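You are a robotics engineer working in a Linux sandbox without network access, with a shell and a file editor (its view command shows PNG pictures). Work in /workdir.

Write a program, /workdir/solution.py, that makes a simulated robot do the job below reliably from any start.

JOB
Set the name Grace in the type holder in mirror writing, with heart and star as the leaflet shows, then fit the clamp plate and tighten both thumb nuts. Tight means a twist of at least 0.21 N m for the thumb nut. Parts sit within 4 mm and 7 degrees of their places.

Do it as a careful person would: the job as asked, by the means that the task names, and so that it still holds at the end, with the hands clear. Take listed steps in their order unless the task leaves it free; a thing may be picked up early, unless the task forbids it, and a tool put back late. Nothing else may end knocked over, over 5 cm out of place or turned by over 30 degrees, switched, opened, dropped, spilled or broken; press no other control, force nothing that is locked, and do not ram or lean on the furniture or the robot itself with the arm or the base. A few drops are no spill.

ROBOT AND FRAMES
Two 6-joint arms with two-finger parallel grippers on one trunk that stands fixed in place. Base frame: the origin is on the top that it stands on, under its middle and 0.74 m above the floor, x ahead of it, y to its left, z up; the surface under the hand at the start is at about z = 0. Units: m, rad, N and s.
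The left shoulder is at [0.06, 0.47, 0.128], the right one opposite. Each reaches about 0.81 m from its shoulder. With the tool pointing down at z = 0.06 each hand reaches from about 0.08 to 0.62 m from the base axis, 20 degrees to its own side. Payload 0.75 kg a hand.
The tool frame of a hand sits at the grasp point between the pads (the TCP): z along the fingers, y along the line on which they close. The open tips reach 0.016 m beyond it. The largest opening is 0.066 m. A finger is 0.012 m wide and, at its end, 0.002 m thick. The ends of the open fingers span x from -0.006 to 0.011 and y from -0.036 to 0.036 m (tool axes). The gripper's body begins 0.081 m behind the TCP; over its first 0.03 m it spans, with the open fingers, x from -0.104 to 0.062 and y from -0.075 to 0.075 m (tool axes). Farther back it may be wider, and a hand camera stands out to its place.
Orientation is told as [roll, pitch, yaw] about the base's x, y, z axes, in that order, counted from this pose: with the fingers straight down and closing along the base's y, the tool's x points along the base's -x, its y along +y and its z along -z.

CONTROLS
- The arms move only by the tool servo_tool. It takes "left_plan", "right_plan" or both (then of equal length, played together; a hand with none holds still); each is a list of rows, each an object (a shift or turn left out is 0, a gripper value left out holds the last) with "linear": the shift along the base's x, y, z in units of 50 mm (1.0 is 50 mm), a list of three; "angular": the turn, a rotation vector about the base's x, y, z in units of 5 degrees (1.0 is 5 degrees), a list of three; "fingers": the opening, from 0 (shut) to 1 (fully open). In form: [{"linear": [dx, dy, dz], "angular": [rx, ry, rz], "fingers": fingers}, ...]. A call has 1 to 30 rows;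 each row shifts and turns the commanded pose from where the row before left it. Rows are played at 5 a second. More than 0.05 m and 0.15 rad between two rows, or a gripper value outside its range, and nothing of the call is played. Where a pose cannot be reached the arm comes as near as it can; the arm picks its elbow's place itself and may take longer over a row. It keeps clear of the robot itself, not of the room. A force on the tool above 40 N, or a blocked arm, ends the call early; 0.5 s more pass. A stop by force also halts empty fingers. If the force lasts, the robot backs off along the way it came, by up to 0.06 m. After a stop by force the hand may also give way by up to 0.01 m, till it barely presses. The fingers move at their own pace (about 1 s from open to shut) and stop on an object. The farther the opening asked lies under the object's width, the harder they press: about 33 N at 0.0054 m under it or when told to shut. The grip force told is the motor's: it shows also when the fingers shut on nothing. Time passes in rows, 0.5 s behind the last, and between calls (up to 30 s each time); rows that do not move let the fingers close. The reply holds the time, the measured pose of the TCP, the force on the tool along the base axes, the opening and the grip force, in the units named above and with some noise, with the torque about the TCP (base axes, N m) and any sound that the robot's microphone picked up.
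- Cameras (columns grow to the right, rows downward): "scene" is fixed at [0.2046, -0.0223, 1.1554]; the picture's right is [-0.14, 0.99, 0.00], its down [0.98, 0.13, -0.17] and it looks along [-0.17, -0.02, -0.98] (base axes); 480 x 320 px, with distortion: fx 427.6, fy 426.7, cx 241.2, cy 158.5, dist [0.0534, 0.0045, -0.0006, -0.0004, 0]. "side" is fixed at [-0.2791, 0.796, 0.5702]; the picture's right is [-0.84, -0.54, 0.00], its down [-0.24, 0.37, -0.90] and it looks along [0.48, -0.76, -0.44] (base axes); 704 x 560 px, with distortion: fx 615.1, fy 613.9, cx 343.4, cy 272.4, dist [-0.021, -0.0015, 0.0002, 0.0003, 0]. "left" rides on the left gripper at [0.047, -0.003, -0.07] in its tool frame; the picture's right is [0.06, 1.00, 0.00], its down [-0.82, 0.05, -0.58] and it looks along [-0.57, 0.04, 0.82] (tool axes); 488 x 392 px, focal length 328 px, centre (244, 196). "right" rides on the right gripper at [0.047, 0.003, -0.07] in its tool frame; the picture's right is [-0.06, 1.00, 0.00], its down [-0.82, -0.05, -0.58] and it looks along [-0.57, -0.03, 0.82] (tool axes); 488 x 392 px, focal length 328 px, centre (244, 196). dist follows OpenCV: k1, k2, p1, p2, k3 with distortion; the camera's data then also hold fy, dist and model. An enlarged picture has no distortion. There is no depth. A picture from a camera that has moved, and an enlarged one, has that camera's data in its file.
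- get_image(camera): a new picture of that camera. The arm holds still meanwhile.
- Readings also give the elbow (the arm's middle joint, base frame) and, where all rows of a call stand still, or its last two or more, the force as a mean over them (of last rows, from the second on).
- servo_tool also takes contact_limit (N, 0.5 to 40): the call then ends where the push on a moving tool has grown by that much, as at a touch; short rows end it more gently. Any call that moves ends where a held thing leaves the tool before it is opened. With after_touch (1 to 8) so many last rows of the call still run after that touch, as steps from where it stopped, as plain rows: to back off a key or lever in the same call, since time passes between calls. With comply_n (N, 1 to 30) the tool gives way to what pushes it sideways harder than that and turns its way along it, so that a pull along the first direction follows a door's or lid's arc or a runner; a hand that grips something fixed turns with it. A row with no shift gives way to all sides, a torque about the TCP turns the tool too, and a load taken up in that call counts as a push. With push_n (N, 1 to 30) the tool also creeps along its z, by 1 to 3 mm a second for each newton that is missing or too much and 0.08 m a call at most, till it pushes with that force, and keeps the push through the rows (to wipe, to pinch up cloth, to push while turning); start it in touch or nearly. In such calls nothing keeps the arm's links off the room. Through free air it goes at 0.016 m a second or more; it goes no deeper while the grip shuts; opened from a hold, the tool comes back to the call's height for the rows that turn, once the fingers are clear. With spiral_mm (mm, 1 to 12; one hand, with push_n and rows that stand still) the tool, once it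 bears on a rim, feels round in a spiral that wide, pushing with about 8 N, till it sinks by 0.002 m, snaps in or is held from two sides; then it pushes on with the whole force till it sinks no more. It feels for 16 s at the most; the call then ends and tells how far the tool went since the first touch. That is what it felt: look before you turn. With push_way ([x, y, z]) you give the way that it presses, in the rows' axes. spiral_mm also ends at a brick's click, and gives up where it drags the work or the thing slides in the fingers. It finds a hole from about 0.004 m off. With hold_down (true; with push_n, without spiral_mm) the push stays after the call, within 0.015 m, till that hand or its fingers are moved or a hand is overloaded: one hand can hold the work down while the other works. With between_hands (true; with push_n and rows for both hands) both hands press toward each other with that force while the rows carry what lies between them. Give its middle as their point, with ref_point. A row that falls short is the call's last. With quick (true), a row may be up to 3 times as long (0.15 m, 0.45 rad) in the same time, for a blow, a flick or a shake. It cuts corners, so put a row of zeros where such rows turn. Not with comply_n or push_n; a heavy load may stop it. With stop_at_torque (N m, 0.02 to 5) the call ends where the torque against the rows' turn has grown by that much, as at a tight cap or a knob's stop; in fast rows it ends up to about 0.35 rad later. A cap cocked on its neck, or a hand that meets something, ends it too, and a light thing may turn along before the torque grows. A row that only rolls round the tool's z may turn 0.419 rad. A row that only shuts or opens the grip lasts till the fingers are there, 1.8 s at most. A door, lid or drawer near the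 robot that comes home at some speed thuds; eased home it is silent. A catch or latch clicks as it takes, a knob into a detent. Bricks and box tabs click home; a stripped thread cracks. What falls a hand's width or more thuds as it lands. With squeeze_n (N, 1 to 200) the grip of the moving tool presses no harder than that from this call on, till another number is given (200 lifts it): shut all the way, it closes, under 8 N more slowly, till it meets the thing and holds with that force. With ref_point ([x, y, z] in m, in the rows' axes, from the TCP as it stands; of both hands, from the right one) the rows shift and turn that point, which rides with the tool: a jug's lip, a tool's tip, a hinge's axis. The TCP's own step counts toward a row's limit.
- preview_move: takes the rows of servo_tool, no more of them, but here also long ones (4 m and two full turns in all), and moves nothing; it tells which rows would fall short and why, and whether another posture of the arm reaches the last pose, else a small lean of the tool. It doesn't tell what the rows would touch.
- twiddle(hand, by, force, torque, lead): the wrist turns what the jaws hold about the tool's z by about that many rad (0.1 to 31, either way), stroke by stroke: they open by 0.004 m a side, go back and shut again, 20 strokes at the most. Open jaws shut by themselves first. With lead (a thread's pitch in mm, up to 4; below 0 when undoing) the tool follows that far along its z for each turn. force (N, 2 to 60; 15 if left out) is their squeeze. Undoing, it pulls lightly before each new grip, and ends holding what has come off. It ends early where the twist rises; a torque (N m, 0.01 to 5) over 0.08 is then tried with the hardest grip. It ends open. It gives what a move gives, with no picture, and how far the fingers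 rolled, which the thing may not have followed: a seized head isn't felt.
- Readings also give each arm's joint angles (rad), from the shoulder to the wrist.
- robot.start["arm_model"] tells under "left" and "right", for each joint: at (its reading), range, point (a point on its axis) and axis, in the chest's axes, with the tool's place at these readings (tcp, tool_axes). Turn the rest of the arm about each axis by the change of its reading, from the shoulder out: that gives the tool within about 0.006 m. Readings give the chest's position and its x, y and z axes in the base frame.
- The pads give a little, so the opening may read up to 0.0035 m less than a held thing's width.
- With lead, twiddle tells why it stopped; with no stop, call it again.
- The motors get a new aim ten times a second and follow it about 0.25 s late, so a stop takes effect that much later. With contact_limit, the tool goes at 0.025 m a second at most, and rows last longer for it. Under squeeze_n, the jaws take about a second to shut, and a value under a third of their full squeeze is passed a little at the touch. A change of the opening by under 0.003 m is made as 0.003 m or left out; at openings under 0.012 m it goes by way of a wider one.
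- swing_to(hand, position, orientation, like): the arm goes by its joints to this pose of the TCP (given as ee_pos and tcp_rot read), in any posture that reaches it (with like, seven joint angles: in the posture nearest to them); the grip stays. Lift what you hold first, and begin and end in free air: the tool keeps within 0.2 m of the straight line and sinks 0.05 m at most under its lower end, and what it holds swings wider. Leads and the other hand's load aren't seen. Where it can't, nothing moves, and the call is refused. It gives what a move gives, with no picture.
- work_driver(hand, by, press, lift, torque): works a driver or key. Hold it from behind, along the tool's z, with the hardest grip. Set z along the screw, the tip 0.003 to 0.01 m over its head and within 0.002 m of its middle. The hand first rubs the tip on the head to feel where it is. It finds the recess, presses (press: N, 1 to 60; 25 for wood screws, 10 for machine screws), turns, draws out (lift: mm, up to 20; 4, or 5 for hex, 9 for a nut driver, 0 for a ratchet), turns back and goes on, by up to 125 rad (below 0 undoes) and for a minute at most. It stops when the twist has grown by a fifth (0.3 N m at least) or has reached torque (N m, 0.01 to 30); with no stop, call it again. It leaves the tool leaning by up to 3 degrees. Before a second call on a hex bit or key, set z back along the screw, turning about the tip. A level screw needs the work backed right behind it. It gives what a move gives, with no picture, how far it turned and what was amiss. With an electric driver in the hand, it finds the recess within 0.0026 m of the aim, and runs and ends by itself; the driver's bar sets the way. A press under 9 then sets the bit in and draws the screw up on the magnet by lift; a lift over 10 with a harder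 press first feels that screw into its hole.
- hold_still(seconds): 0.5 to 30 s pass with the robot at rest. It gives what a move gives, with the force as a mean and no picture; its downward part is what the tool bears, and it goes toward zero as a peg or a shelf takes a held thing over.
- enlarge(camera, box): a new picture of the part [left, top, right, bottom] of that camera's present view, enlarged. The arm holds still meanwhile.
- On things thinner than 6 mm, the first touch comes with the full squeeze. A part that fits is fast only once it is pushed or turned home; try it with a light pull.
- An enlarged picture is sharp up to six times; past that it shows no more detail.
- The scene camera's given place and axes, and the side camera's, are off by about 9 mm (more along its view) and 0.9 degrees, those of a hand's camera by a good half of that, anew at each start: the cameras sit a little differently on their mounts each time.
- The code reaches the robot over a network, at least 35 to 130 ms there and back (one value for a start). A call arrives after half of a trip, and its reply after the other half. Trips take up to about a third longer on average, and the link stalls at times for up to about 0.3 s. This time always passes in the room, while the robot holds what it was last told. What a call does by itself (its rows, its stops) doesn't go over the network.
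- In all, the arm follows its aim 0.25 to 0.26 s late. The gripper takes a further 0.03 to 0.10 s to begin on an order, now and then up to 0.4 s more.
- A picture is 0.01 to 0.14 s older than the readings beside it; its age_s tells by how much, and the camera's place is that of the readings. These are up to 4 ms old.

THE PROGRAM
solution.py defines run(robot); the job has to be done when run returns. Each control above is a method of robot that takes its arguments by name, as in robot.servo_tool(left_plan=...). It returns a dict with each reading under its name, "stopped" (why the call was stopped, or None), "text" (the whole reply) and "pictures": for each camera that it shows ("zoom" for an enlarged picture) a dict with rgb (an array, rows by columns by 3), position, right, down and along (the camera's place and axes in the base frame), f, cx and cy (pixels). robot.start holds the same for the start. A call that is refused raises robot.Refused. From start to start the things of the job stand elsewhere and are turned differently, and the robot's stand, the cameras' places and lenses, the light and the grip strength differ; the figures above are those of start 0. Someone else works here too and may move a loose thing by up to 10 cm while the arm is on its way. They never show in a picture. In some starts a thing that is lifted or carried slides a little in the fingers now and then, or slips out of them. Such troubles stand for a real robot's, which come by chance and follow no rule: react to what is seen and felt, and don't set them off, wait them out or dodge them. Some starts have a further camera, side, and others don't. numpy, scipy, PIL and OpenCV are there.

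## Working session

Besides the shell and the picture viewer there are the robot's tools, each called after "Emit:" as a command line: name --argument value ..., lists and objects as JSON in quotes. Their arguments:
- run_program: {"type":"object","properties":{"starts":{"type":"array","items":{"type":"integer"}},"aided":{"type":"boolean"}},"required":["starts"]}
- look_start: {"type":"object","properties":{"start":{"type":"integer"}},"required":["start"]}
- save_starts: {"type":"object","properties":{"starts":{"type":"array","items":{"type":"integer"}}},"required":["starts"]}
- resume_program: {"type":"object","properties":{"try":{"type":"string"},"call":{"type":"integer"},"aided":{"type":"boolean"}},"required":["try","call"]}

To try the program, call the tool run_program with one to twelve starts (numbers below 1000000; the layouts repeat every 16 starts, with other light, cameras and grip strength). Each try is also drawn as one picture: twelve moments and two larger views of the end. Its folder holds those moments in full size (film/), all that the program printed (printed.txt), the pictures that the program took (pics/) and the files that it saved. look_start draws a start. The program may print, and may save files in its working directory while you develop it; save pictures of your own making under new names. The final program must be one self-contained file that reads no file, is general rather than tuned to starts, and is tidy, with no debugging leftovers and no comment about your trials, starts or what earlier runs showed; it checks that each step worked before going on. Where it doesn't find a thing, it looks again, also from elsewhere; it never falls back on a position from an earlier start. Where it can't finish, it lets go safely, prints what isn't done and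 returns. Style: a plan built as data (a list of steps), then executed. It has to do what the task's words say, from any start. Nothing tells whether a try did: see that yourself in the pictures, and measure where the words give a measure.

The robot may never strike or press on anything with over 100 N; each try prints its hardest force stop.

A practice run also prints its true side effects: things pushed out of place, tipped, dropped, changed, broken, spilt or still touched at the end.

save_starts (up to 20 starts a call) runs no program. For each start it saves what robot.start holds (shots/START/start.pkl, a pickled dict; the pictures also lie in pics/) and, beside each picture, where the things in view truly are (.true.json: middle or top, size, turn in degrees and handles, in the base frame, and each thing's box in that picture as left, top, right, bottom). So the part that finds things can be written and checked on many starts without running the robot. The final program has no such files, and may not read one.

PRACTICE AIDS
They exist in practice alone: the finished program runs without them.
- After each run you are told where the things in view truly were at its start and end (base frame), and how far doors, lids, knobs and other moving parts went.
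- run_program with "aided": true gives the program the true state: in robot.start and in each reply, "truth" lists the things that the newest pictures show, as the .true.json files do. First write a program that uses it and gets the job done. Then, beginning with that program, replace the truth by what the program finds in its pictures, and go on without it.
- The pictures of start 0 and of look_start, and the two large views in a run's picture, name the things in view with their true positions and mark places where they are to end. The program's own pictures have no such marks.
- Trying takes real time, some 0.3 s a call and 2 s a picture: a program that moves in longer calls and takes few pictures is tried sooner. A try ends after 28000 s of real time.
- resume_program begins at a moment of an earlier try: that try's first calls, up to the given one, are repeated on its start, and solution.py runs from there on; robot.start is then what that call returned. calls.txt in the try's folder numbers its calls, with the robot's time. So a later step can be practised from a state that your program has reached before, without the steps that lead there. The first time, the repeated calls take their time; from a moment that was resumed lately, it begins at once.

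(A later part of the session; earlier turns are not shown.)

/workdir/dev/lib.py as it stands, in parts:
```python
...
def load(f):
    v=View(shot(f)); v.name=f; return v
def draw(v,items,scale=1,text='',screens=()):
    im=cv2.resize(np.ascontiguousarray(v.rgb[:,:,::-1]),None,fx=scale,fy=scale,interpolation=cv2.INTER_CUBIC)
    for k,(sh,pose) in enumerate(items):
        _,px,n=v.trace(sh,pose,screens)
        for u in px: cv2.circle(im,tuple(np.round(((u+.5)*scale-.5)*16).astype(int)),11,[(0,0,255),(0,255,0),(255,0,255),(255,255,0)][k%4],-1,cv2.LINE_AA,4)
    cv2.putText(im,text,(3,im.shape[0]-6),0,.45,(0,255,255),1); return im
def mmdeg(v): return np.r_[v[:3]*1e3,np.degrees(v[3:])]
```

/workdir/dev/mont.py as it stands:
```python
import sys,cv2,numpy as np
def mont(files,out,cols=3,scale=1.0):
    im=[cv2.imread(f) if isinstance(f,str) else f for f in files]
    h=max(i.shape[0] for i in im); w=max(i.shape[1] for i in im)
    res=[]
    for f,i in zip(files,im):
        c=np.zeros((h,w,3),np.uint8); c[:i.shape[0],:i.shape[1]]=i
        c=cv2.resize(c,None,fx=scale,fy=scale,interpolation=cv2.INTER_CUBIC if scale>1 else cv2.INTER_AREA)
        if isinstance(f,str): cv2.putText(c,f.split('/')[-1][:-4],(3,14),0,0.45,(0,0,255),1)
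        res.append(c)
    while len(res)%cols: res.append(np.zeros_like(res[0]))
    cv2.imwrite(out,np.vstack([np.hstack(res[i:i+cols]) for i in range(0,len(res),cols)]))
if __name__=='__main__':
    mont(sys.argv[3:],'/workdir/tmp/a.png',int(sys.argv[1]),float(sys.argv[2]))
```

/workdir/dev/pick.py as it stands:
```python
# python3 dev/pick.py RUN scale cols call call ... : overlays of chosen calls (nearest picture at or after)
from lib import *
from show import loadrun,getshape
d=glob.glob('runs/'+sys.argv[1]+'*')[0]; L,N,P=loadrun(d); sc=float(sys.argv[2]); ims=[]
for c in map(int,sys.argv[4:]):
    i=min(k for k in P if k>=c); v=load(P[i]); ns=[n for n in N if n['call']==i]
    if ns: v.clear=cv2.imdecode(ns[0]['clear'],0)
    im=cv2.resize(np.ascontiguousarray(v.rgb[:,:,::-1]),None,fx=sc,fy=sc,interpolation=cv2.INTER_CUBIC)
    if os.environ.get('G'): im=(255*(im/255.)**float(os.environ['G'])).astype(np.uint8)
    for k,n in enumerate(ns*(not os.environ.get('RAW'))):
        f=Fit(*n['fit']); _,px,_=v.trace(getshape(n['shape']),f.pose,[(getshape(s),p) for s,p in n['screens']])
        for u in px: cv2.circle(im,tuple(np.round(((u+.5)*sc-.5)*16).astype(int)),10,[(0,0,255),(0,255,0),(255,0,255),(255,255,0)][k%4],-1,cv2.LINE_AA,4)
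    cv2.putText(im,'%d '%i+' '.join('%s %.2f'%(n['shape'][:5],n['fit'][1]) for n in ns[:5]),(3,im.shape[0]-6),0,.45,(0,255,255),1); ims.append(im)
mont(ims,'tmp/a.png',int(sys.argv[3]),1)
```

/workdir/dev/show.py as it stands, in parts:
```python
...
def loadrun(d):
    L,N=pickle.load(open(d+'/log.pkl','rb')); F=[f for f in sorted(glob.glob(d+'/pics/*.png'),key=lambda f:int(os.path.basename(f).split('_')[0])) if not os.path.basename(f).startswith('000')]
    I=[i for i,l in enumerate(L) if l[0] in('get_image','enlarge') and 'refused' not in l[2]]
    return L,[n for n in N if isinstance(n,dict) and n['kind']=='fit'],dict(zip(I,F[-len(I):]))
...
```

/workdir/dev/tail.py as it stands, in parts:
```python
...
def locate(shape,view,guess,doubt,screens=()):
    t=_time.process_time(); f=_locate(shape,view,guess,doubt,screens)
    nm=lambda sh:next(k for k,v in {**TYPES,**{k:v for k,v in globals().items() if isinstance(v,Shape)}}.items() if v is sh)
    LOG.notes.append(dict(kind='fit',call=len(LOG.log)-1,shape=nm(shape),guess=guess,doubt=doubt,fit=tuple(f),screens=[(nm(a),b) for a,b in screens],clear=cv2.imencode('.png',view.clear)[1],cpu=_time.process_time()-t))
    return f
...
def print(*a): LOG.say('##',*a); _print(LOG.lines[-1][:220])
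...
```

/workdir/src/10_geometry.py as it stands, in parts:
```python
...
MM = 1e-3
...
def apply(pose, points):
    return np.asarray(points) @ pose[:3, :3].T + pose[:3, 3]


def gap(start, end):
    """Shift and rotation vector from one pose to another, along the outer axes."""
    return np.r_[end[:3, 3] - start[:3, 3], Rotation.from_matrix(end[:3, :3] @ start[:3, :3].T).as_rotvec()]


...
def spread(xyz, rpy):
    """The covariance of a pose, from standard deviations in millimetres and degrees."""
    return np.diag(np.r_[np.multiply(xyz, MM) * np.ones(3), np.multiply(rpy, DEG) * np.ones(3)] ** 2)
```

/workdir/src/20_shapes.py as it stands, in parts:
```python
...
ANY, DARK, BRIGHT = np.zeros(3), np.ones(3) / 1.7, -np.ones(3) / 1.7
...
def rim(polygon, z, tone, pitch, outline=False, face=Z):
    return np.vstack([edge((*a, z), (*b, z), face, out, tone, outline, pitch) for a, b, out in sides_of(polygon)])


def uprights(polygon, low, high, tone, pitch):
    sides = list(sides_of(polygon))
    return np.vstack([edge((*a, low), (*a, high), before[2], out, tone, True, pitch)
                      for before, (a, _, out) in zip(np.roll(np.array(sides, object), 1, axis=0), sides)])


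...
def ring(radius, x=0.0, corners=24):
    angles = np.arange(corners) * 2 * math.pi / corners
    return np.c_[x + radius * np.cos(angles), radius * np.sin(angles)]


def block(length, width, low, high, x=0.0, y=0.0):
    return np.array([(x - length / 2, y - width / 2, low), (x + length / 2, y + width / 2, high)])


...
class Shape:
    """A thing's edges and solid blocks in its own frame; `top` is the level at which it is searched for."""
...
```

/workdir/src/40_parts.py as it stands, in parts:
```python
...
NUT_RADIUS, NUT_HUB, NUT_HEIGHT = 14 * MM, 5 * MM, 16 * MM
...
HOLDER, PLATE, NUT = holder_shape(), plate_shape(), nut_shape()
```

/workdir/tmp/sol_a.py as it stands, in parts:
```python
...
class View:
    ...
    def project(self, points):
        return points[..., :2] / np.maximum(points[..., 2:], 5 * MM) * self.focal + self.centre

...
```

```bash
cd /workdir && awk '$1>=500' runs/030_start64/trace.txt | grep -v " roll " | cut -c1-200 | head -150
```

```text
501 t550   go r holder [ 0.  0. 18.] miss [-0.2  0.6  0.9  0.  -0.1  0.1] F [-0.1, -2.4, -3.4] PL0.83 st0.95 E0.89 C0.91 A0.95 R0.84
503 t551   go r holder [ 0.   0.  12.6] miss [ 0.3  0.3 -1.2  0.  -0.3  0.1] F [-0.8, -1.3, -3.1] PL0.89 st0.72 E0.87 C0.86 A0.84 R0.75
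505 t553   go r holder [0.  1.5 7. ] miss [ 0.2 -0.4 -1.5 -1.  -0.5  0. ] F [-0.6, -1.6, -3.3] PL0.90 st0.73 E0.92 C0.90 A0.93 R0.86
507 t554   go r holder [0. 1. 1.] miss [-0.4 -0.1 -0.9 -0.1 -0.3 -0. ] F [-1.6, -1.4, -4.4] PL0.95 st0.82 E0.93 C0.90 A0.94 R0.86
511 t558   check plate [ 0.2  1.   0.2 -0.1 -0.2 -0.1] PL0.95
511 t558 STEP screw on the far nut
516 t565   go r far nut [ 0.3  0.4 37.8] miss [-1.6  0.1 -3.2 -0.1  0.5  0.2] F [0.1, 1.7, 0.4] NU0.88
518 t567   go r far nut [ 0.3  0.4 37.8] miss [ 0.6  0.3  0.9  0.  -0.1  0.3] F [0.3, -1.0, 0.2] NU0.85
520 t568   go r far nut [ 0.3  0.4 19.8] miss [-0.3 -0.7 -2.7 -0.2  0.6  0.2] F [-0.7, 2.1, -1.3] NU0.90
522 t570   go r far nut [ 0.3  0.4 19.8] miss [ 1.1 -0.1  1.3  0.1 -0.2  0.2] F [0.7, 0.2, -0.6] NU0.82
525 t572   pick right far nut True [ -1.    0.1 -21.1   0.1   0.8 -60.5] 0.0262
527 t579   hover NU0.74 NU0.74 PL0.86 st0.75 E0.86 rowX [-54.8 -36.9 -20.9  -3.6  15.1  32.3  50.9]
529 t582   go r holder [-97.5   0.   24. ] miss [-0.5  1.5  0.3 -0.  -0.2 -0.1] F [-0.5, -2.2, -1.3] NU0.73 NU0.74 PL0.70 st0.98 E0.98
531 t583   go r holder [-97.5   0.   18. ] miss [-0.5  1.6  0.5  0.3 -0.  -0.3] F [-0.6, -0.3, 0.2] NU0.72 NU0.69 PL0.81 st0.98 E1.00
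533 t584   go r holder [-97.5   0.   18. ] miss [-0.4  0.3  0.2  0.  -0.   0.1] F [-1.0, -0.7, 0.1] NU0.72 NU0.74 PL0.87 st0.99 E1.00
535 t586   go r holder [-97.5   0.   12.6] miss [-0.8  0.3  0.7 -0.2  0.3 -0. ] F [-0.4, 4.0, 0.2] NU0.72 NU0.72 PL0.84 st0.99 E0.94
537 t588   go r holder [-97.5   0.    8.7] miss [-1.4  0.   1.9 -0.1 -0.  -0. ] F [-1.9, 1.6, -3.8] NU0.73 NU0.72 PL0.83 st0.96 E0.98
542 t596   stroke far nut False tool [ 1.68  0.46 -1.37 -0.07 -0.39  0.03] sag [ -2. -23.   4.   4.  -6.  -2.]
544 t597   go r holder [-95.8  -0.5  27.3] miss [-1.1  0.1  0.4 -0.3  0.1  0.2] F [0.9, 3.4, 1.1] PL0.82 st1.00 E0.00
546 t598   go r holder [-95.8  -0.5  27.3] miss [-0.3  0.8 -0.5 -0.2  0.1 -0. ] F [-0.9, -1.1, -1.1] PL0.87 st1.00 E0.00
552 t608   stroke far nut False tool [ 1.34  0.64 -1.4  -0.06 -0.3   0.03] sag [ -1. -22.   2.   1.  -4.   2.]
554 t609   go r holder [-96.2  -0.6  27.3] miss [-0.1  0.8 -1.2 -0.1 -0.   0.1] F [-0.3, 0.1, -1.5] PL0.94 st0.61 E0.00
560 t618   stroke far nut False tool [ 1.26  0.65 -1.43 -0.06 -0.29  0.03] sag [ -0. -22.  -0.   0.  -2.   3.]
562 t620   go r holder [-96.2  -0.6  27.3] miss [-0.9  1.  -0.2 -0.  -0.  -0. ] F [-0.5, -0.7, -0.4] PL0.98 st0.65 E0.00
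564 t621   go r holder [-96.2  -0.6  27.3] miss [-1.   0.9  0.2 -0.  -0.  -0. ] F [-0.3, -1.2, -0.8] PL0.93 st0.70 E0.00
570 t631   stroke far nut False tool [ 1.22  0.65 -1.46 -0.07 -0.28  0.03] sag [ -0. -23.   3.  -0.  -3.   2.]
572 t632   go r holder [-96.3  -0.7  27.3] miss [-0.9  1.   0.9  0.1  0.2  0. ] F [-0.3, -0.6, -1.6] PL0.96 st0.65 E0.00
578 t642   stroke far nut False tool [ 1.19  0.66 -1.48 -0.07 -0.27  0.03] sag [  0. -22.   2.   0.  -3.   1.]
580 t643   go r holder [-96.3  -0.7  27.3] miss [-0.7  0.7 -0.5 -0.2 -0.   0.4] F [0.1, 0.2, -0.6] PL0.98 st0.65 E0.00
586 t652   stroke far nut False tool [ 1.17  0.67 -1.48 -0.08 -0.26  0.03] sag [  1. -22.   2.  -0.  -2.   5.]
588 t654   go r holder [-96.3  -0.7  27.3] miss [-0.6  0.7 -0.3  0.   0.   0.1] F [1.0, 1.6, 0.6] PL0.98 st0.69 E0.00
594 t663   stroke far nut False tool [ 1.16  0.66 -1.46 -0.08 -0.26  0.03] sag [  0. -22.   1.   0.  -2.   5.]
596 t664   go r holder [-96.3  -0.7  27.3] miss [-0.3  0.6  0.4 -0.2 -0.   0.1] F [0.0, 0.9, -0.6] PL0.98 st0.66 E0.00
602 t674   stroke far nut False tool [ 1.15  0.65 -1.49 -0.08 -0.26  0.03] sag [  1. -21.   1.  -1.  -2.   7.]
604 t675   go r holder [-96.4  -0.6  27.3] miss [-0.8  1.1 -0.1  0.  -0.2 -0.2] F [0.8, 1.0, -0.2] PL0.94 st0.67 E0.00
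606 t676   go r holder [-96.4  -0.6  27.3] miss [-0.7  0.7  0.  -0.   0.1  0. ] F [0.3, 1.1, -1.2] PL0.94 st0.67 E0.00
612 t685   stroke far nut False tool [ 1.13  0.65 -1.46 -0.08 -0.26  0.03] sag [  2. -22.   1.  -1.  -2.   6.]
614 t687   go r holder [-96.4  -0.6  27.3] miss [-0.8  0.6 -0.3  0.1 -0.1  0.4] F [-0.4, 1.4, -1.1] PL0.96 st0.75 E0.00
620 t696   stroke far nut False tool [ 1.12  0.64 -1.5  -0.09 -0.26  0.03] sag [  2. -22.   2.  -0.  -3.   8.]
622 t698   go r holder [-96.4  -0.6  27.3] miss [-0.8  0.3 -0.3 -0.1 -0.1  0.1] F [-0.8, 2.0, -0.8] PL0.96 st0.67 E0.00
628 t707   stroke far nut False tool [ 1.11  0.65 -1.49 -0.09 -0.26  0.03] sag [  2. -23.   3.  -2.  -4.   8.]
630 t708   go r holder [-96.4  -0.6  27.3] miss [ 0.4 -0.  -0.3 -0.  -0.1 -0. ] F [-0.3, 2.2, -0.2] PL0.96 st0.59 E0.00
636 t718   stroke far nut False tool [ 1.1   0.64 -1.52 -0.09 -0.25  0.03] sag [  2. -22.   1.  -2.  -4.   7.]
638 t719   go r holder [-96.4  -0.6  27.3] miss [-0.5  0.8 -0.8  0.  -0.2  0.1] F [0.2, 0.0, -0.3] PL0.93 st0.67 E0.00
644 t729   stroke far nut False tool [ 1.09  0.64 -1.55 -0.1  -0.25  0.03] sag [  2. -23.   1.  -2.  -3.   8.]
646 t730   go r holder [-96.4  -0.6  27.3] miss [-0.5  0.9  0.7  0.2  0.1  0.2] F [0.2, 2.1, -0.6] PL0.98 st0.65 E0.00
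649 t736   ! servo_tool stopped in row 18 (right hand): the torque grew by the amount asked; the commanded pose is now the measured one []
653 t740   stroke far nut True tool [ 1.08  0.65 -1.56 -0.09 -0.25  0.03] sag [  2. -21.  -0.  -0.  -2.   8.]
654 t741   ! swing_to None []
655 t743 STEP screw on the near nut
660 t748   go r near nut [ 0.5  0.2 37.8] miss [ 1.5  0.7 -3.5  0.2  0.3  0.7] F [-0.9, -1.1, 0.0] NU0.89
662 t750   go r near nut [ 0.5  0.2 37.8] miss [ 0.3 -0.4 -3.5  0.1  0.2  0.2] F [-0.4, -0.7, -1.1] NU0.86
664 t751   go r near nut [ 0.5  0.2 19.8] miss [ 0.9 -0.4 -0.9 -0.1  0.1  0.2] F [1.0, 3.9, 0.2] NU0.84
667 t754   pick right near nut True [ -1.4   0.1 -18.8   0.3   0.1 -20.7] 0.0262
669 t758   hover NU0.90 PL0.91 G0.00 he0.00 rowX [-54.6 -36.7 -20.7  -3.4  15.2  32.4  51. ]
671 t761   go r holder [97.5  0.  24. ] miss [-2.   3.  -1.6  1.9  0.7 -0.1] F [-0.6, -0.7, -2.3] NU0.60 NU0.80 PL0.75 G0.00 he0.00
673 t762   go r holder [97.5  0.  24. ] miss [ 0.3  0.6 -0.2  0.1 -0.1  0.1] F [-0.4, -0.8, -1.6] NU0.76 NU0.76 PL0.70 G0.00 he0.00
675 t763   go r holder [97.5  0.  18. ] miss [-0.9  1.3  1.4  0.   0.2  0. ] F [-0.1, 0.4, -0.7] NU0.81 PL0.72 G0.00 he0.17
677 t765   go r holder [97.5  0.  18. ] miss [-0.8  0.5 -0.2  0.  -0.1 -0.1] F [-0.5, 0.4, 0.9] NU0.80 NU0.81 PL0.68 G0.00 he0.07
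679 t766   go r holder [97.5  0.  18. ] miss [-0.9  0.7  2.3  0.   0.5 -0.1] F [-0.3, 0.5, 0.5] NU0.77 NU0.77 PL0.70 G0.00 he0.07
681 t767   go r holder [97.5  0.  18. ] miss [ 0.2 -0.4 -1.5 -0.1 -0.5 -0.2] F [-1.6, 0.0, -1.4] NU0.81 PL0.67 G0.00 he0.07
683 t769   go r holder [97.5  0.  12.6] miss [-0.4  0.2  0.8  0.1 -0.1 -0.3] F [-0.4, 0.5, 2.0] NU0.77 NU0.76 PL0.61 G0.00 he0.07
685 t770   go r holder [97.5  0.   8.7] miss [-1.1  0.1  5.   1.2  0.7 -0.5] F [-0.1, -2.1, 7.9] NU0.75 NU0.85 PL0.65 G0.00 he0.18
687 t772   go r holder [97.5  0.  18. ] miss [-0.3  0.4  1.4  0.4  0.4  0. ] F [-1.5, -1.6, -1.0] NU0.79 NU0.82 PL0.70 G0.00 he0.12
689 t773   go r holder [97.5  0.  18. ] miss [ 0.4  0.3 -2.3 -0.  -0.5 -0.1] F [0.6, 0.7, -1.7] NU0.82 PL0.62 G0.00 he0.12
691 t774   go r holder [97.5  0.  18. ] miss [-0.9  0.2  2.1  0.2  0.5 -0.2] F [-0.8, -0.9, 0.5] NU0.84 PL0.68 G0.00 he0.17
693 t776   go r holder [97.5  0.  18. ] miss [ 1.4  0.5 -2.6 -0.3 -0.8 -0.3] F [0.1, 1.6, -0.7] NU0.81 PL0.60 G0.00 he0.20
695 t777   go r holder [97.5  0.  18. ] miss [-1.   0.6  3.   0.6  0.6 -0. ] F [-0.3, 0.5, 0.3] NU0.77 NU0.77 PL0.65 G0.00 he0.16
695 t777 ## screw on the near nut: the right hand does not come to rest over holder
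700 t783   hover NU0.74 NU0.83 PL0.58 G0.00 he0.00 PL0.96 G0.00 he0.00 rowX [-54.6 -36.7 -20.7  -3.4  15.2  32.4  51. ]
702 t786   go r holder [97.5  0.  24. ] miss [ -0.1 -11.9 -11.8  -1.   -2.2   0.4] F [-0.4, -1.7, -1.0] NU0.74 NU0.76 PL0.46 G0.00 he0.00 PL0.64 G0.00 he0.18
704 t788   go r holder [97.5  0.  24. ] miss [-1.8  2.1  1.1  1.4  1.5  0. ] F [-0.8, 0.8, -0.3] NU0.68 NU0.79 PL0.57 G0.00 he0.00
706 t789   go r holder [97.5  0.  18. ] miss [-0.2 -0.4 -1.6  0.2 -0.5 -0.4] F [-0.2, -0.7, -1.7] NU0.78 NU0.78 PL0.73 G0.00 he0.00
708 t791   go r holder [97.5  0.  18. ] miss [-1.2  0.1  1.1  0.1  0.3  0.3] F [-0.6, 0.8, -0.3] NU0.78 NU0.78 PL0.69 G0.00 he0.00
710 t792   go r holder [97.5  0.  18. ] miss [ 0.   0.5 -1.  -0.  -0.2 -0.1] F [-0.2, -0.8, -1.3] NU0.78 NU0.77 PL0.64 G0.00 he0.00
712 t794   go r holder [97.5  0.  12.6] miss [-0.6  0.6 -1.  -0.1 -0.4 -0. ] F [0.6, 1.6, -1.0] NU0.75 NU0.75 PL0.64 G0.00 he0.00
714 t795   go r holder [97.5  0.   8.7] miss [-0.4  0.7  1.3 -0.1  0.2 -0.1] F [0.4, 1.4, -0.3] NU0.75 NU0.75 PL0.64 G0.00 he0.00
719 t803   stroke near nut False tool [ 1.07  0.66 -1.3  -0.09 -0.24  0.03] sag [ -1. -16.  -6.   1.   2.  -1.]
721 t804   go r holder [98.6 -0.7 27.3] miss [-2.1  0.9  3.3  0.1  1.1  0.4] F [-1.7, -0.8, 0.7] PL0.64 G0.28 he0.28
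723 t805   go r holder [98.6 -0.7 27.3] miss [ 2.5  0.3 -3.4 -0.1 -1.1  0. ] F [0.4, 0.6, -1.1] PL0.72 G0.32 he0.32
725 t807   go r holder [98.6 -0.7 27.3] miss [-0.7  0.1  2.4 -0.   0.4  0.1] F [-0.4, -0.2, -0.9] PL0.78 G0.35 he0.33
728 t814   ! servo_tool stopped in row 12 (right hand): the torque grew by the amount asked; the commanded pose is now the measured one []
742 t830   stroke near nut False tool [ 1.05  0.66 -1.56 -0.07 -0.23  0.03] sag [ -2. -16.  -7.   3.   1.  -3.]
743 t831   ! swing_to None []
745 t832   go r holder [98.6 -0.7 27.3] miss [-1.4  0.9  0.6 -0.   0.   0. ] F [0.5, 0.0, -1.1] PL0.72 G0.35 he0.39
747 t834   go r holder [98.6 -0.7 27.3] miss [-2.3 -0.3  2.6  0.   0.4  0. ] F [0.4, -0.3, -0.2] PL0.78 G0.35 he0.36
749 t835   go r holder [98.6 -0.7 27.3] miss [ 0.   1.5 -0.9 -0.1 -0.2  0.1] F [0.7, 1.9, -0.7] PL0.76 G0.32 he0.39
752 t841   ! servo_tool stopped in row 12 (right hand): the torque grew by the amount asked; the commanded pose is now the measured one []
758 t849   stroke near nut False tool [ 1.05  0.65 -1.64 -0.09 -0.23  0.03] sag [ -1. -15.  -3.   1.  -0.   0.]
759 t850   ! swing_to None []
761 t851   go r holder [98.6 -0.7 27.3] miss [ 0.1  1.2 -0.5  0.  -0.1  0.1] F [-0.4, 0.7, -0.8] PL0.77 G0.35 he0.34
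763 t853   go r holder [98.6 -0.7 27.3] miss [-0.8  0.6  2.3  0.   0.4  0.1] F [-0.3, -0.2, -0.1] PL0.75 G0.34 he0.35
765 t854   go r holder [98.6 -0.7 27.3] miss [ 0.5  0.4 -1.4 -0.  -0.3  0.1] F [0.0, 0.3, -1.1] PL0.76 G0.36 he0.37
768 t859   ! servo_tool stopped in row 12 (right hand): the torque grew by the amount asked; the commanded pose is now the measured one []
774 t867   stroke near nut False tool [ 1.05  0.65 -1.65 -0.1  -0.23  0.03] sag [ -1. -12.  -6.   1.  -0.   2.]
775 t868   ! swing_to None []
777 t869   go r holder [98.6 -0.7 27.3] miss [-0.8  0.9  0.3  0.   0.  -0.1] F [-1.1, 0.7, 0.5] PL0.77 G0.33 he0.36
780 t875   ! servo_tool stopped in row 11 (right hand): the torque grew by the amount asked; the commanded pose is now the measured one []
787 t884   stroke near nut False tool [ 1.05  0.65 -1.66 -0.1  -0.23  0.03] sag [ -1. -12.  -5.   2.  -0.   0.]
788 t885   ! swing_to None []
790 t886   go r holder [98.6 -0.7 27.3] miss [-0.3  0.6 -0.6 -0.1 -0.3 -0. ] F [-0.7, 0.8, -0.3] PL0.78 G0.33 he0.39
793 t894   ! servo_tool stopped in row 14 (right hand): the torque grew by the amount asked; the commanded pose is now the measured one []
800 t903   stroke near nut False tool [ 1.05  0.65 -1.67 -0.1  -0.23  0.03] sag [ -1. -14.  -4.   1.  -1.   0.]
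801 t904   ! swing_to None []
803 t905   go r holder [98.5 -0.6 27.3] miss [-0.4  0.7 -0.9  0.  -0.2 -0. ] F [-0.3, -0.7, -1.4] PL0.76 G0.34 he0.34
806 t911   ! servo_tool stopped in row 12 (right hand): the torque grew by the amount asked; the commanded pose is now the measured one []
812 t919   stroke near nut False tool [ 1.05  0.64 -1.66 -0.11 -0.23  0.03] sag [ -1. -16.  -4.   2.   0.  -1.]
813 t920   ! swing_to None []
815 t921   go r holder [98.6 -0.6 27.3] miss [-0.2  0.6 -0.6 -0.2 -0.2  0.1] F [-0.8, 0.3, -1.6] PL0.72 G0.34 he0.35
818 t927   ! servo_tool stopped in row 12 (right hand): the torque grew by the amount asked; the commanded pose is now the measured one []
824 t936   stroke near nut False tool [ 1.06  0.64 -1.64 -0.13 -0.23  0.03] sag [  0. -17.  -4.  -1.  -1.   2.]
825 t936   ! swing_to None []
827 t938   go r holder [98.6 -0.6 27.3] miss [-0.8  0.3  0.7  0.1  0.1  0.3] F [-0.2, 1.8, -1.4] PL0.79 G0.34 he0.39
830 t944   ! servo_tool stopped in row 12 (right hand): the torque grew by the amount asked; the commanded pose is now the measured one []
836 t952   stroke near nut False tool [ 1.07  0.63 -1.61 -0.14 -0.24  0.03] sag [ -1. -16.  -4.   0.  -1.   2.]
837 t953   ! swing_to None []
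839 t954   go r holder [98.6 -0.6 27.3] miss [-0.6  0.8 -0.5  0.  -0.1 -0.1] F [0.0, 0.3, -1.1] PL0.79 G0.30 he0.37
842 t960   ! servo_tool stopped in row 11 (right hand): the torque grew by the amount asked; the commanded pose is now the measured one []
848 t968   stroke near nut False tool [ 1.07  0.62 -1.62 -0.15 -0.24  0.03] sag [ -1. -17.  -3.   1.  -1.   1.]
849 t969   ! swing_to None []
851 t970   go r holder [98.6 -0.6 27.3] miss [-0.5  0.8  0.4 -0.   0.   0.2] F [-0.4, 0.9, -1.2] PL0.80 G0.30 he0.36
854 t976   ! servo_tool stopped in row 12 (right hand): the torque grew by the amount asked; the commanded pose is now the measured one []
860 t984   stroke near nut False tool [ 1.07  0.62 -1.61 -0.16 -0.24  0.03] sag [ -0. -16.  -3.   1.  -2.   2.]
861 t985   ! swing_to None []
863 t986   go r holder [98.6 -0.6 27.3] miss [-1.1  1.   0.6  0.2  0.3 -0.3] F [0.7, 1.9, 0.0] PL0.79 G0.30 he0.37
865 t987   go r holder [98.6 -0.6 27.3] miss [-0.4 -0.4  0.3 -0.1  0.   0.1] F [0.2, 1.1, -0.1] PL0.80 G0.35 he0.37
868 t994   ! servo_tool stopped in row 12 (right hand): the torque grew by the amount asked; the commanded pose is now the measured one []
874 t1002   stroke near nut False tool [ 1.07  0.62 -1.61 -0.16 -0.24  0.04] sag [ -1. -13.  -4.   0.   0.  -2.]
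875 t1002   ! swing_to None []
877 t1004   go r holder [98.6 -0.6 27.3] miss [-0.3  0.4 -0.9  0.  -0.3  0.4] F [0.5, 0.9, -1.4] PL0.79 G0.31 he0.37
880 t1010   ! servo_tool stopped in row 12 (right hand): the torque grew by the amount asked; the commanded pose is now the measured one []
886 t1018   stroke near nut False tool [ 1.07  0.62 -1.61 -0.16 -0.24  0.03] sag [ -1. -15.  -4.   0.  -0.   1.]
887 t1018   ! swing_to None []
889 t1020   go r holder [98.6 -0.6 27.3] miss [-0.2  0.7 -0.3  0.1 -0.2  0.1] F [-0.7, 0.6, -0.4] PL0.78 G0.29 he0.37
892 t1026   ! servo_tool stopped in row 12 (right hand): the torque grew by the amount asked; the commanded pose is now the measured one []
898 t1034   stroke near nut False tool [ 1.07  0.62 -1.61 -0.16 -0.24  0.03] sag [ -2. -15.  -5.   2.  -0.   0.]
899 t1035   ! swing_to None []
901 t1036   go r holder [98.6 -0.6 27.3] miss [-0.3  1.3 -0.4  0.1  0.1 -0. ] F [0.1, 0.4, -2.1] PL0.79 G0.30 he0.35
903 t1037   go r holder [98.6 -0.6 27.3] miss [ 0.9  0.6  0.5 -0.  -0.2  0.2] F [-1.4, -2.4, -0.6] PL0.80 G0.32 he0.39
906 t1044   ! servo_tool stopped in row 12 (right hand): the torque grew by the amount asked; the commanded pose is now the measured one []
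912 t1052   stroke near nut False tool [ 1.07  0.63 -1.61 -0.15 -0.24  0.03] sag [ -2. -12.  -8.   3.   1.   1.]
913 t1053   ! swing_to None []
915 t1054   go r holder [98.6 -0.6 27.3] miss [-0.7  0.9 -1.  -0.1 -0.3 -0.2] F [-0.2, 1.2, -0.9] PL0.78 G0.30 he0.38
918 t1060   ! servo_tool stopped in row 13 (right hand): the torque grew by the amount asked; the commanded pose is now the measured one []
924 t1068   stroke near nut False tool [ 1.07  0.62 -1.61 -0.15 -0.24  0.03] sag [ -1. -16.  -7.   2.   0.   0.]
925 t1069   ! swing_to None []
927 t1070   go r holder [98.6 -0.6 27.3] miss [-1.6  0.5  2.  -0.1  0.4  0.2] F [-0.6, -0.4, 0.6] PL0.74 G0.29 he0.36
929 t1072   go r holder [98.6 -0.6 27.3] miss [-0.2  0.2 -0.5  0.1 -0.1  0.2] F [0.5, 0.3, -0.9] PL0.83 G0.30 he0.36
932 t1078   ! servo_tool stopped in row 13 (right hand): the torque grew by the amount asked; the commanded pose is now the measured one []
938 t1086   stroke near nut False tool [ 1.07  0.62 -1.61 -0.16 -0.25  0.04] sag [ -2. -13.  -6.   1.   1.   2.]
```

```bash
cd /workdir && python3 dev/pick.py 030_start67 1.3 3 447 453 461 491 498 720 && cat dev/lib.py dev/show.py | head -70; grep -n "end\|End" runs/030_start67/printed.txt | head
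```

```text
import sys,os,glob,json,pickle,time
sys.path.insert(0,'/workdir/dev')
for _f in sorted(glob.glob('/workdir/src/*.py')): exec(compile(open(_f).read(),_f,'exec'))
from mont import mont
np.set_printoptions(precision=2,suppress=True,linewidth=200)
def shot(f):
    j=json.load(open(f[:-4]+'.json')); j['rgb']=np.ascontiguousarray(cv2.imread(f)[:,:,::-1]); return j
def load(f):
    v=View(shot(f)); v.name=f; return v
def draw(v,items,scale=1,text='',screens=()):
    im=cv2.resize(np.ascontiguousarray(v.rgb[:,:,::-1]),None,fx=scale,fy=scale,interpolation=cv2.INTER_CUBIC)
    for k,(sh,pose) in enumerate(items):
        _,px,n=v.trace(sh,pose,screens)
        for u in px: cv2.circle(im,tuple(np.round(((u+.5)*scale-.5)*16).astype(int)),11,[(0,0,255),(0,255,0),(255,0,255),(255,255,0)][k%4],-1,cv2.LINE_AA,4)
    cv2.putText(im,text,(3,im.shape[0]-6),0,.45,(0,255,255),1); return im
def mmdeg(v): return np.r_[v[:3]*1e3,np.degrees(v[3:])]
# python3 dev/show.py RUN [first last [scale cols]] : list fits; overlay pictures
from lib import *
def getshape(n): return TYPES[n] if n in TYPES else globals()[n]
def loadrun(d):
    L,N=pickle.load(open(d+'/log.pkl','rb')); F=[f for f in sorted(glob.glob(d+'/pics/*.png'),key=lambda f:int(os.path.basename(f).split('_')[0])) if not os.path.basename(f).startswith('000')]
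    I=[i for i,l in enumerate(L) if l[0] in('get_image','enlarge') and 'refused' not in l[2]]
    return L,[n for n in N if isinstance(n,dict) and n['kind']=='fit'],dict(zip(I,F[-len(I):]))
if __name__=='__main__':
    d=glob.glob('runs/'+sys.argv[1]+'*')[0]; L,N,P=loadrun(d); a,b=(int(sys.argv[2]),int(sys.argv[3])) if len(sys.argv)>3 else (0,9999)
    sc=float(sys.argv[4]) if len(sys.argv)>4 else 1; cols=int(sys.argv[5]) if len(sys.argv)>5 else 4; ims=[]
    for i in sorted(P):
        if not a<=i<=b: continue
        v=load(P[i]); ns=[n for n in N if n['call']==i]
        if ns: v.clear=cv2.imdecode(ns[0]['clear'],0)
        im=cv2.resize(np.ascontiguousarray(v.rgb[:,:,::-1]),None,fx=sc,fy=sc,interpolation=cv2.INTER_CUBIC)
        for k,n in enumerate(ns):
            f=Fit(*n['fit']); print(i,n['shape'],round(f.share,2),f.count,mmdeg(untwist(invert(n['guess'])@f.pose)),'sig',mmdeg(np.sqrt(np.diag(n['doubt']))).round(1),round(n['cpu'],1))
            _,px,_=v.trace(getshape(n['shape']),f.pose,[(getshape(s),p) for s,p in n['screens']])
            for u in px: cv2.circle(im,tuple(np.round(((u+.5)*sc-.5)*16).astype(int)),10,[(0,0,255),(0,255,0),(255,0,255),(255,255,0)][k%4],-1,cv2.LINE_AA,4)
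        cv2.putText(im,'%d '%i+' '.join('%s %.2f'%(n['shape'],n['fit'][1]) for n in ns[:5]),(3,im.shape[0]-6),0,.45,(0,255,255),1); ims.append(im)
    if ims: mont(ims[:16],'tmp/a.png',cols,1)
```

View /workdir/tmp/a.png

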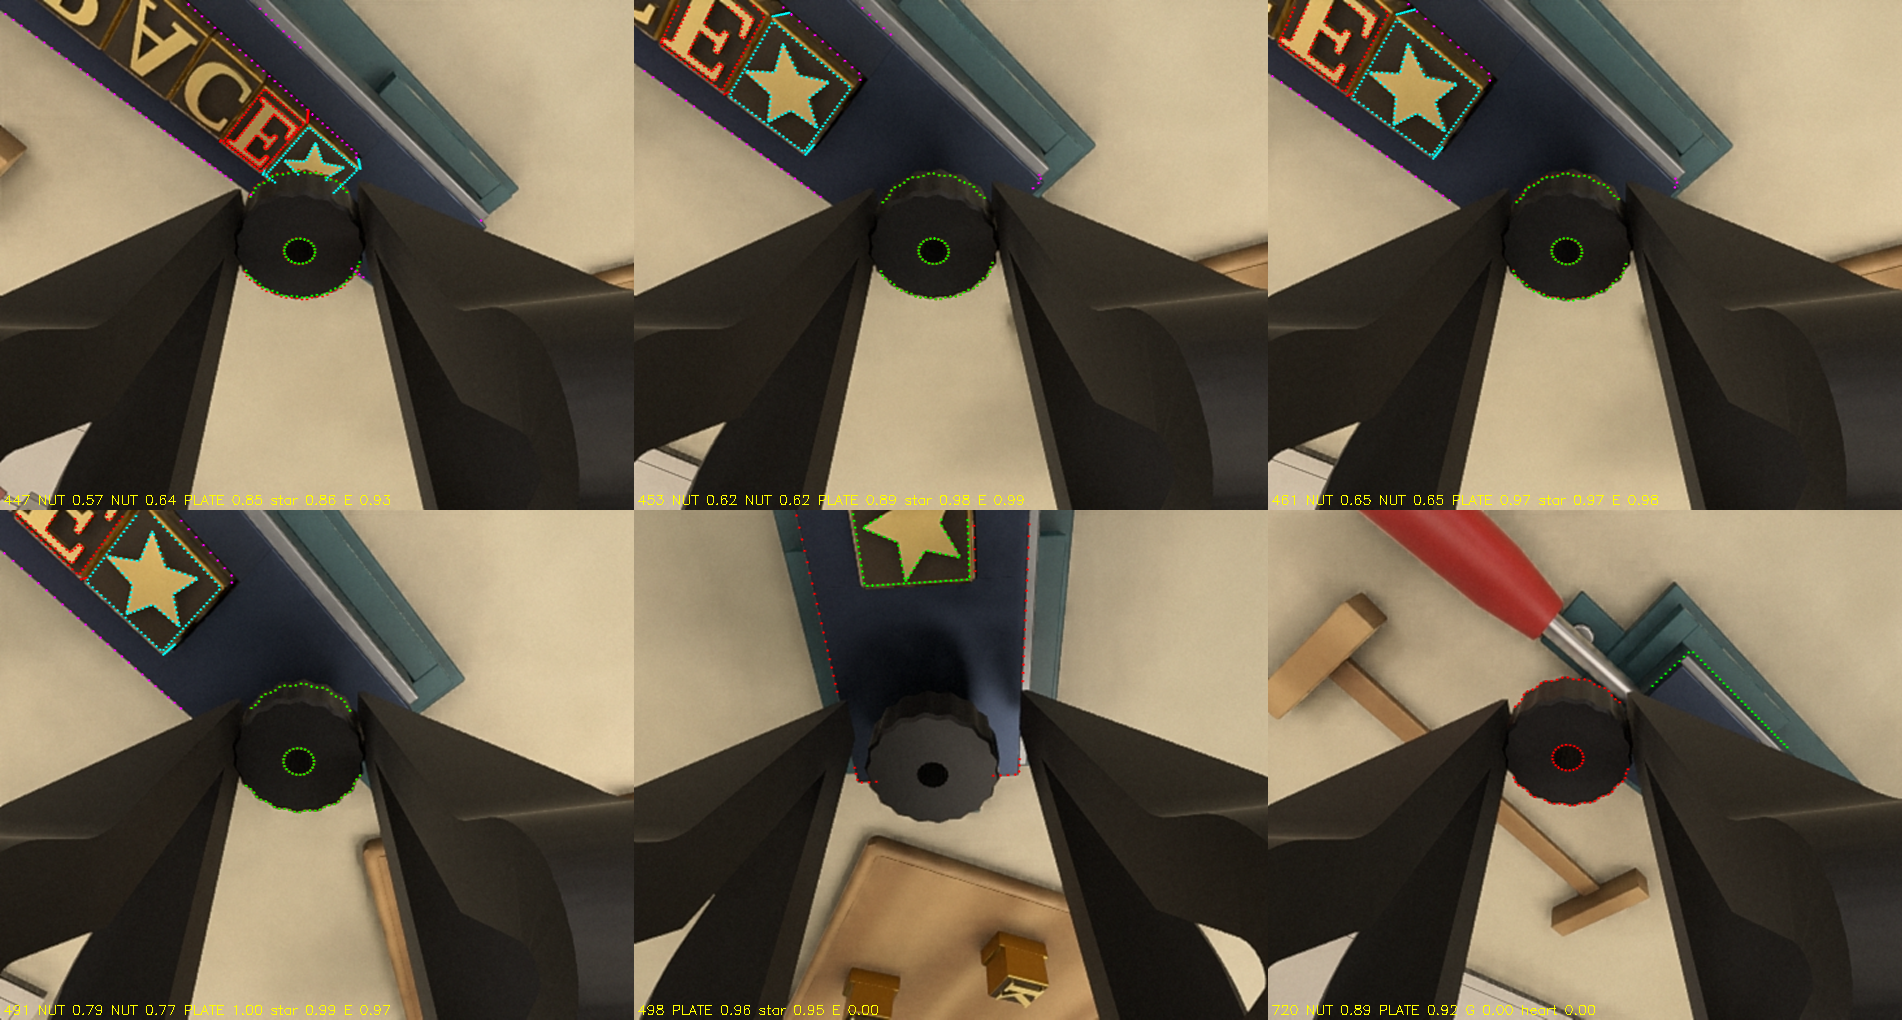

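```bash
cd /workdir && cat dev/refit.py; cat > dev/n1.py <<'EOF'
from lib import *
from show import loadrun,getshape
def nut_with(tone,near=False):
    chamfer = 0.7 * MM
    lobes, low, high = ring(1, corners=36) * np.tile([[NUT_RADIUS], [NUT_RADIUS - chamfer]], (18, 1)), NUT_HUB, NUT_HEIGHT
    edges = [rim(lobes, high - chamfer, tone, MM, True), rim(lobes, low + chamfer, tone, MM, True, -Z),
             uprights(ring(NUT_RADIUS - chamfer / 2), low + chamfer, high - chamfer, tone, MM),
             rim(ring(3.3 * MM)[::-1], high, ANY, MM)]
    blocks = [block(26.6 * MM * math.cos(angle), 26.6 * MM * math.sin(angle), low, high) for angle in (0.3, 0.62, 0.95, 1.27)]
    return Shape(edges, blocks, high, 0.8 * MM)
S={'dark':nut_with(DARK),'blue':nut_with(np.array([0,0,1.])),'b2':nut_with(np.array([-.3,0,1.1]))}
for run,a,b in(('030_start67',444,492),('030_start67',717,733),('030_start64',524,538),('030_start64',666,715)):
    L,N,P=loadrun('runs/'+run); first=None; print(run,a)
    for i in sorted(P):
        ns=[n for n in N if n['call']==i and n['shape']=='NUT']
        if not(a<=i<=b and ns): continue
        v=load(P[i]); v.clear=cv2.imdecode(ns[0]['clear'],0)
        if first is None: first=ns[0]['fit'][0]
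        out=[]
        for k,sh in S.items():
            f=locate(sh,v,first,spread((1,.5,1),(1,3,1)))
            out.append('%s %.2f %s'%(k,f.share,mmdeg(gap(first,f.pose))[:3].round(1)))
        print(i,' | '.join(out),'| run',mmdeg(gap(first,ns[0]['guess']))[:3].round(1))
EOF
python3 dev/n1.py
```

```text
# python3 dev/refit.py RUN SHAPE : repeat the logged fits with the present models
from lib import *
from show import loadrun,getshape
L,N,P=loadrun(glob.glob('runs/'+sys.argv[1]+'*')[0])
for n in N:
    if n['shape']!=sys.argv[2]: continue
    v=load(P[n['call']]); v.clear=cv2.imdecode(n['clear'],0)
    f=locate(getshape(n['shape']),v,n['guess'],n['doubt'],[(getshape(s),p) for s,p in n['screens']]); print(n['call'],round(n['fit'][1],2),round(f.share,2),f.count,mmdeg(untwist(invert(n['fit'][0])@f.pose)))
030_start67 444
445 dark 1.00 [0.  0.  0.1] | blue 1.00 [0.  0.  0.1] | b2 1.00 [0.  0.  0.1] | run [-0.  -0.1 -0.2]
447 dark 0.59 [-0.1 -0.5  0.4] | blue 0.59 [-0.1 -0.5  0.2] | b2 0.61 [-0.  -0.6  0. ] | run [-0.  0. -0.]
449 dark 0.57 [-0.  -0.1  0.2] | blue 0.69 [-0.  -0.3  0.1] | b2 0.65 [-0.  -0.5  0. ] | run [-0.1 -0.4  1.5]
451 dark 0.61 [-0.1 -0.1  0.2] | blue 0.65 [-0.1 -0.2  0.2] | b2 0.68 [-0.1 -0.5  0.2] | run [-0.   0.3  3.8]
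453 dark 0.57 [-0.1 -0.1  0.2] | blue 0.57 [-0.  -0.1  0.1] | b2 0.59 [ 0.  -0.3  0.1] | run [-0.   0.3  3.8]
455 dark 0.55 [-0.  -0.1  0.1] | blue 0.57 [-0.1 -0.1  0.1] | b2 0.65 [-0.1 -0.1  0.1] | run [-0.   0.3  3.8]
457 dark 0.55 [-0.1 -0.1  0.2] | blue 0.59 [-0.1 -0.5  0.3] | b2 0.65 [-0.1 -0.6  0.2] | run [-0.   0.4  3.8]
459 dark 0.55 [-0.  -0.1  0.2] | blue 0.58 [-0.1 -0.5  0.4] | b2 0.61 [-0.1 -0.5  0.4] | run [0.  0.1 3.3]
461 dark 0.59 [-0.2 -0.   0.3] | blue 0.61 [-0.2 -0.1  0.1] | b2 0.61 [-0.2 -0.1  0. ] | run [0.  0.  3.3]
463 dark 0.60 [-0.1 -0.   0.5] | blue 0.64 [-0.1 -0.   0.3] | b2 0.65 [-0.2 -0.1  0.2] | run [-0.   0.4  3.2]
465 dark 0.60 [-0.2 -0.   0.4] | blue 0.64 [-0.2 -0.   0.4] | b2 0.69 [-0.2 -0.1  0.2] | run [-0.   0.6  3.1]
467 dark 0.61 [-0.1  0.   0.4] | blue 0.65 [-0.1 -0.   0.3] | b2 0.72 [-0.1 -0.   0.2] | run [0.  0.6 3.1]
469 dark 0.61 [-0.1  0.   0.3] | blue 0.69 [-0.1 -0.   0.2] | b2 0.69 [-0.1 -0.   0. ] | run [0.  0.7 3.1]
471 dark 0.59 [-0.1 -0.   0.4] | blue 0.64 [-0.1 -0.   0.2] | b2 0.70 [-0.1 -0.   0.1] | run [0.1 0.7 3.1]
473 dark 0.63 [-0.1  0.   0.4] | blue 0.64 [-0.1  0.   0.3] | b2 0.71 [-0.1  0.   0.2] | run [0.1 0.8 3.1]
475 dark 0.60 [-0.1 -0.   0.3] | blue 0.61 [-0.1 -0.   0.2] | b2 0.68 [-0.2 -0.   0.2] | run [0.1 0.8 3.1]
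477 dark 0.61 [-0.1  0.   0.3] | blue 0.64 [-0.1  0.   0.2] | b2 0.65 [-0.1  0.   0.1] | run [0.1 0.8 3. ]
479 dark 0.59 [-0.1  0.   0.3] | blue 0.61 [-0.1  0.   0.3] | b2 0.69 [-0.1  0.   0.2] | run [0.1 0.8 3. ]
481 dark 0.62 [-0.2  0.3  0.2] | blue 0.64 [-0.2  0.3  0.1] | b2 0.66 [-0.1  0.2 -0.1] | run [0.1 0.8 3. ]
483 dark 0.64 [-0.2  0.3  0.4] | blue 0.68 [-0.1  0.3  0.1] | b2 0.73 [-0.1  0.2 -0.2] | run [0.1 0.9 2.9]
485 dark 0.61 [-0.1  0.3  0.2] | blue 0.68 [-0.1  0.3  0.2] | b2 0.74 [-0.1  0.3 -0. ] | run [0.1 1.  2.8]
487 dark 0.64 [-0.2  0.3  0.2] | blue 0.68 [-0.1  0.3  0.1] | b2 0.70 [-0.1  0.2 -0.1] | run [0.1 1.  2.8]
489 dark 0.58 [-0.1  0.3  0.1] | blue 0.64 [-0.1  0.3 -0.1] | b2 0.69 [-0.1  0.3 -0.1] | run [0.1 1.  2.8]
491 dark 0.55 [-0.1  0.4  0.1] | blue 0.56 [-0.1  0.4  0.1] | b2 0.59 [-0.2  0.3 -0.3] | run [0.1 0.9 2.7]
030_start67 717
718 dark 1.00 [ 0.  -0.  -0.1] | blue 1.00 [ 0.  -0.  -0.1] | b2 1.00 [ 0.  -0.  -0.1] | run [ 0.   0.2 -0.1]
720 dark 0.89 [ 0.  -0.   0.1] | blue 0.89 [ 0.  -0.   0.1] | b2 0.89 [ 0.1 -0.   0.1] | run [-0.  0. -0.]
722 dark 0.67 [-0.1 -0.1  0.5] | blue 0.67 [-0.1 -0.1  0.5] | b2 0.80 [-0.1 -0.   0.6] | run [ 0.  -0.   0.1]
724 dark 0.68 [-0.2 -0.1  0.4] | blue 0.71 [-0.1 -0.1  0.5] | b2 0.80 [-0.1 -0.   0.6] | run [-0.   0.2  2.3]
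726 dark 0.68 [-0.2 -0.1  0.5] | blue 0.71 [-0.2 -0.1  0.5] | b2 0.75 [-0.2 -0.1  0.6] | run [-0.1  0.2  2.3]
728 dark 0.67 [-0.2 -0.2  0.4] | blue 0.69 [-0.2 -0.1  0.5] | b2 0.82 [-0.1 -0.   0.7] | run [-0.2  0.3  3.4]
730 dark 0.69 [-0.3 -0.2  0.4] | blue 0.71 [-0.2 -0.1  0.4] | b2 0.75 [-0.2 -0.1  0.4] | run [-0.3  0.3  3.3]
732 dark 0.69 [-0.3 -0.1  0.4] | blue 0.71 [-0.2 -0.1  0.4] | b2 0.72 [-0.1 -0.   0.4] | run [-0.3  0.3  3.3]
030_start64 524
525 dark 0.96 [ 0. -0.  0.] | blue 0.96 [ 0. -0.  0.] | b2 0.96 [ 0. -0. -0.] | run [-0.1  0.  -0. ]
527 dark 0.74 [-0.  -0.1  0.2] | blue 0.72 [-0.  -0.1  0.2] | b2 0.73 [-0.  -0.1  0.2] | run [0. 0. 0.]
529 dark 0.73 [ 0.  -0.   0.5] | blue 0.86 [ 0.  -0.   0.5] | b2 0.91 [ 0.  -0.   0.4] | run [ 0.  -0.1  0.1]
531 dark 0.72 [ 0.  -0.   0.3] | blue 0.82 [ 0.  -0.   0.4] | b2 0.89 [ 0.  -0.   0.3] | run [ 0.  -0.1  0.2]
533 dark 0.72 [ 0.  -0.   0.3] | blue 0.84 [ 0.  -0.   0.5] | b2 0.89 [ 0.  -0.   0.4] | run [ 0.  -0.1  0.2]
535 dark 0.69 [ 0.  -0.   0.3] | blue 0.74 [ 0.  -0.   0.2] | b2 0.81 [ 0.  -0.   0.2] | run [-0.  -0.1  0.2]
537 dark 0.73 [-0.  -0.1  0.5] | blue 0.76 [-0.  -0.1  0.5] | b2 0.77 [-0.  -0.1  0.5] | run [-0.  -0.1  0.3]
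030_start64 666
667 dark 0.95 [ 0.  -0.  -0.2] | blue 0.95 [ 0.  -0.  -0.2] | b2 0.95 [ 0.  -0.  -0.2] | run [-0.1  0.2  0.1]
669 dark 0.90 [-0.  -0.1  0.1] | blue 0.92 [-0.  -0.1  0. ] | b2 0.92 [-0.  -0.1  0. ] | run [0. 0. 0.]
671 dark 0.75 [-0.3  0.   1.5] | blue 0.77 [-0.3  0.   1.3] | b2 0.82 [-0.2  0.   1.3] | run [-0. -0.  0.]
673 dark 0.67 [-0.2 -0.1  0.8] | blue 0.82 [-0.3 -0.   1.3] | b2 0.86 [-0.2 -0.   1.2] | run [-0.4  0.2  3.1]
675 dark 0.74 [-0.3 -0.1  1.3] | blue 0.81 [-0.3 -0.1  1.3] | b2 0.85 [-0.3 -0.1  1.2] | run [-0.4  0.2  3.1]
677 dark 0.68 [-0.3 -0.1  1. ] | blue 0.73 [-0.3 -0.1  1. ] | b2 0.82 [-0.3 -0.1  1.2] | run [-0.4  0.2  3.2]
679 dark 0.70 [-0.3 -0.1  1. ] | blue 0.77 [-0.3 -0.   1.3] | b2 0.81 [-0.2 -0.   1.1] | run [-0.5  0.2  3.2]
681 dark 0.70 [-0.2 -0.2  0.6] | blue 0.74 [-0.2 -0.1  0.8] | b2 0.81 [-0.2 -0.1  1. ] | run [-0.5  0.2  3.2]
683 dark 0.66 [-0.2 -0.2  0.6] | blue 0.74 [-0.2 -0.2  0.7] | b2 0.77 [-0.2 -0.1  0.8] | run [-0.5  0.1  3.2]
685 dark 0.75 [-0.2  0.   1.1] | blue 0.78 [-0.2  0.   1. ] | b2 0.85 [-0.2  0.1  1. ] | run [-0.5  0.1  3.2]
687 dark 0.77 [-0.3  0.2  1.3] | blue 0.85 [-0.3  0.2  1.1] | b2 0.88 [-0.3  0.2  0.9] | run [-0.5  0.2  2.5]
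689 dark 0.74 [-0.2  0.   1.3] | blue 0.81 [-0.2  0.1  1.1] | b2 0.86 [-0.2  0.1  1. ] | run [-0.5  0.3  2.6]
691 dark 0.73 [-0.3  0.2  1.2] | blue 0.77 [-0.3  0.2  1. ] | b2 0.79 [-0.3  0.2  0.8] | run [-0.5  0.3  2.6]
693 dark 0.74 [-0.2  0.1  1.3] | blue 0.75 [-0.2  0.1  1. ] | b2 0.82 [-0.2  0.1  1. ] | run [-0.6  0.3  2.6]
695 dark 0.73 [-0.4  0.   1. ] | blue 0.75 [-0.3  0.2  1. ] | b2 0.78 [-0.2  0.2  0.7] | run [-0.6  0.2  2.6]
700 dark 0.81 [-0.3  0.2  0. ] | blue 0.81 [-0.3  0.2 -0. ] | b2 0.89 [-0.2  0.2 -0. ] | run [-0.6  0.3  2.6]
702 dark 0.75 [ 0.  -0.1  0.2] | blue 0.79 [0.  0.  0.1] | b2 0.84 [0.  0.  0.1] | run [-0.6  0.2  0.3]
704 dark 0.73 [-0.3  0.2  0.9] | blue 0.81 [-0.2  0.2  0.9] | b2 0.86 [-0.2  0.2  0.6] | run [-0.4 -0.   0.2]
706 dark 0.71 [-0.1  0.1 -0.2] | blue 0.76 [-0.2  0.1 -0.1] | b2 0.86 [-0.2  0.2  0.1] | run [-0.7  0.3  2. ]
708 dark 0.72 [-0.2  0.1  0.2] | blue 0.81 [-0.2  0.1  0.2] | b2 0.85 [-0.2  0.2  0.3] | run [-0.7  0.3  2. ]
710 dark 0.72 [-0.2  0.1  0.1] | blue 0.79 [-0.2  0.1  0.1] | b2 0.86 [-0.2  0.1  0.2] | run [-0.7  0.3  2. ]
712 dark 0.72 [-0.1  0.  -0.1] | blue 0.74 [-0.1  0.1 -0.1] | b2 0.82 [-0.1  0.1 -0.1] | run [-0.7  0.3  2. ]
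714 dark 0.72 [-0.1  0.  -0.1] | blue 0.79 [-0.2  0.1 -0. ] | b2 0.83 [-0.2  0.1  0.1] | run [-0.7  0.3  2. ]
```

```bash
cd /workdir && cat > dev/n2.py <<'EOF'
from lib import *
from show import loadrun,getshape
ims=[]
for run,c0,cs in(('030_start67',445,(445,449,477)),('030_start64',667,(667,671,685))):
    L,N,P=loadrun('runs/'+run); first=[n for n in N if n['call']==c0][0]['fit'][0]
    for i in cs:
        ns=[n for n in N if n['call']==i and n['shape']=='NUT']; v=load(P[i]); v.clear=cv2.imdecode(ns[0]['clear'],0)
        v.rgb=(255*(v.rgb/255.)**.55).astype(np.uint8)
        im=draw(v,[(NUT,first),(NUT,ns[-1]['fit'][0])],5); c=(v.project(apply(first,[0,0,.01]))*5).astype(int)
        ims.append(im[c[1]-310:c[1]+310,c[0]-310:c[0]+310])
mont(ims,'tmp/a.png',3,1)
EOF
python3 dev/n2.py
```

```text
(no output)
```

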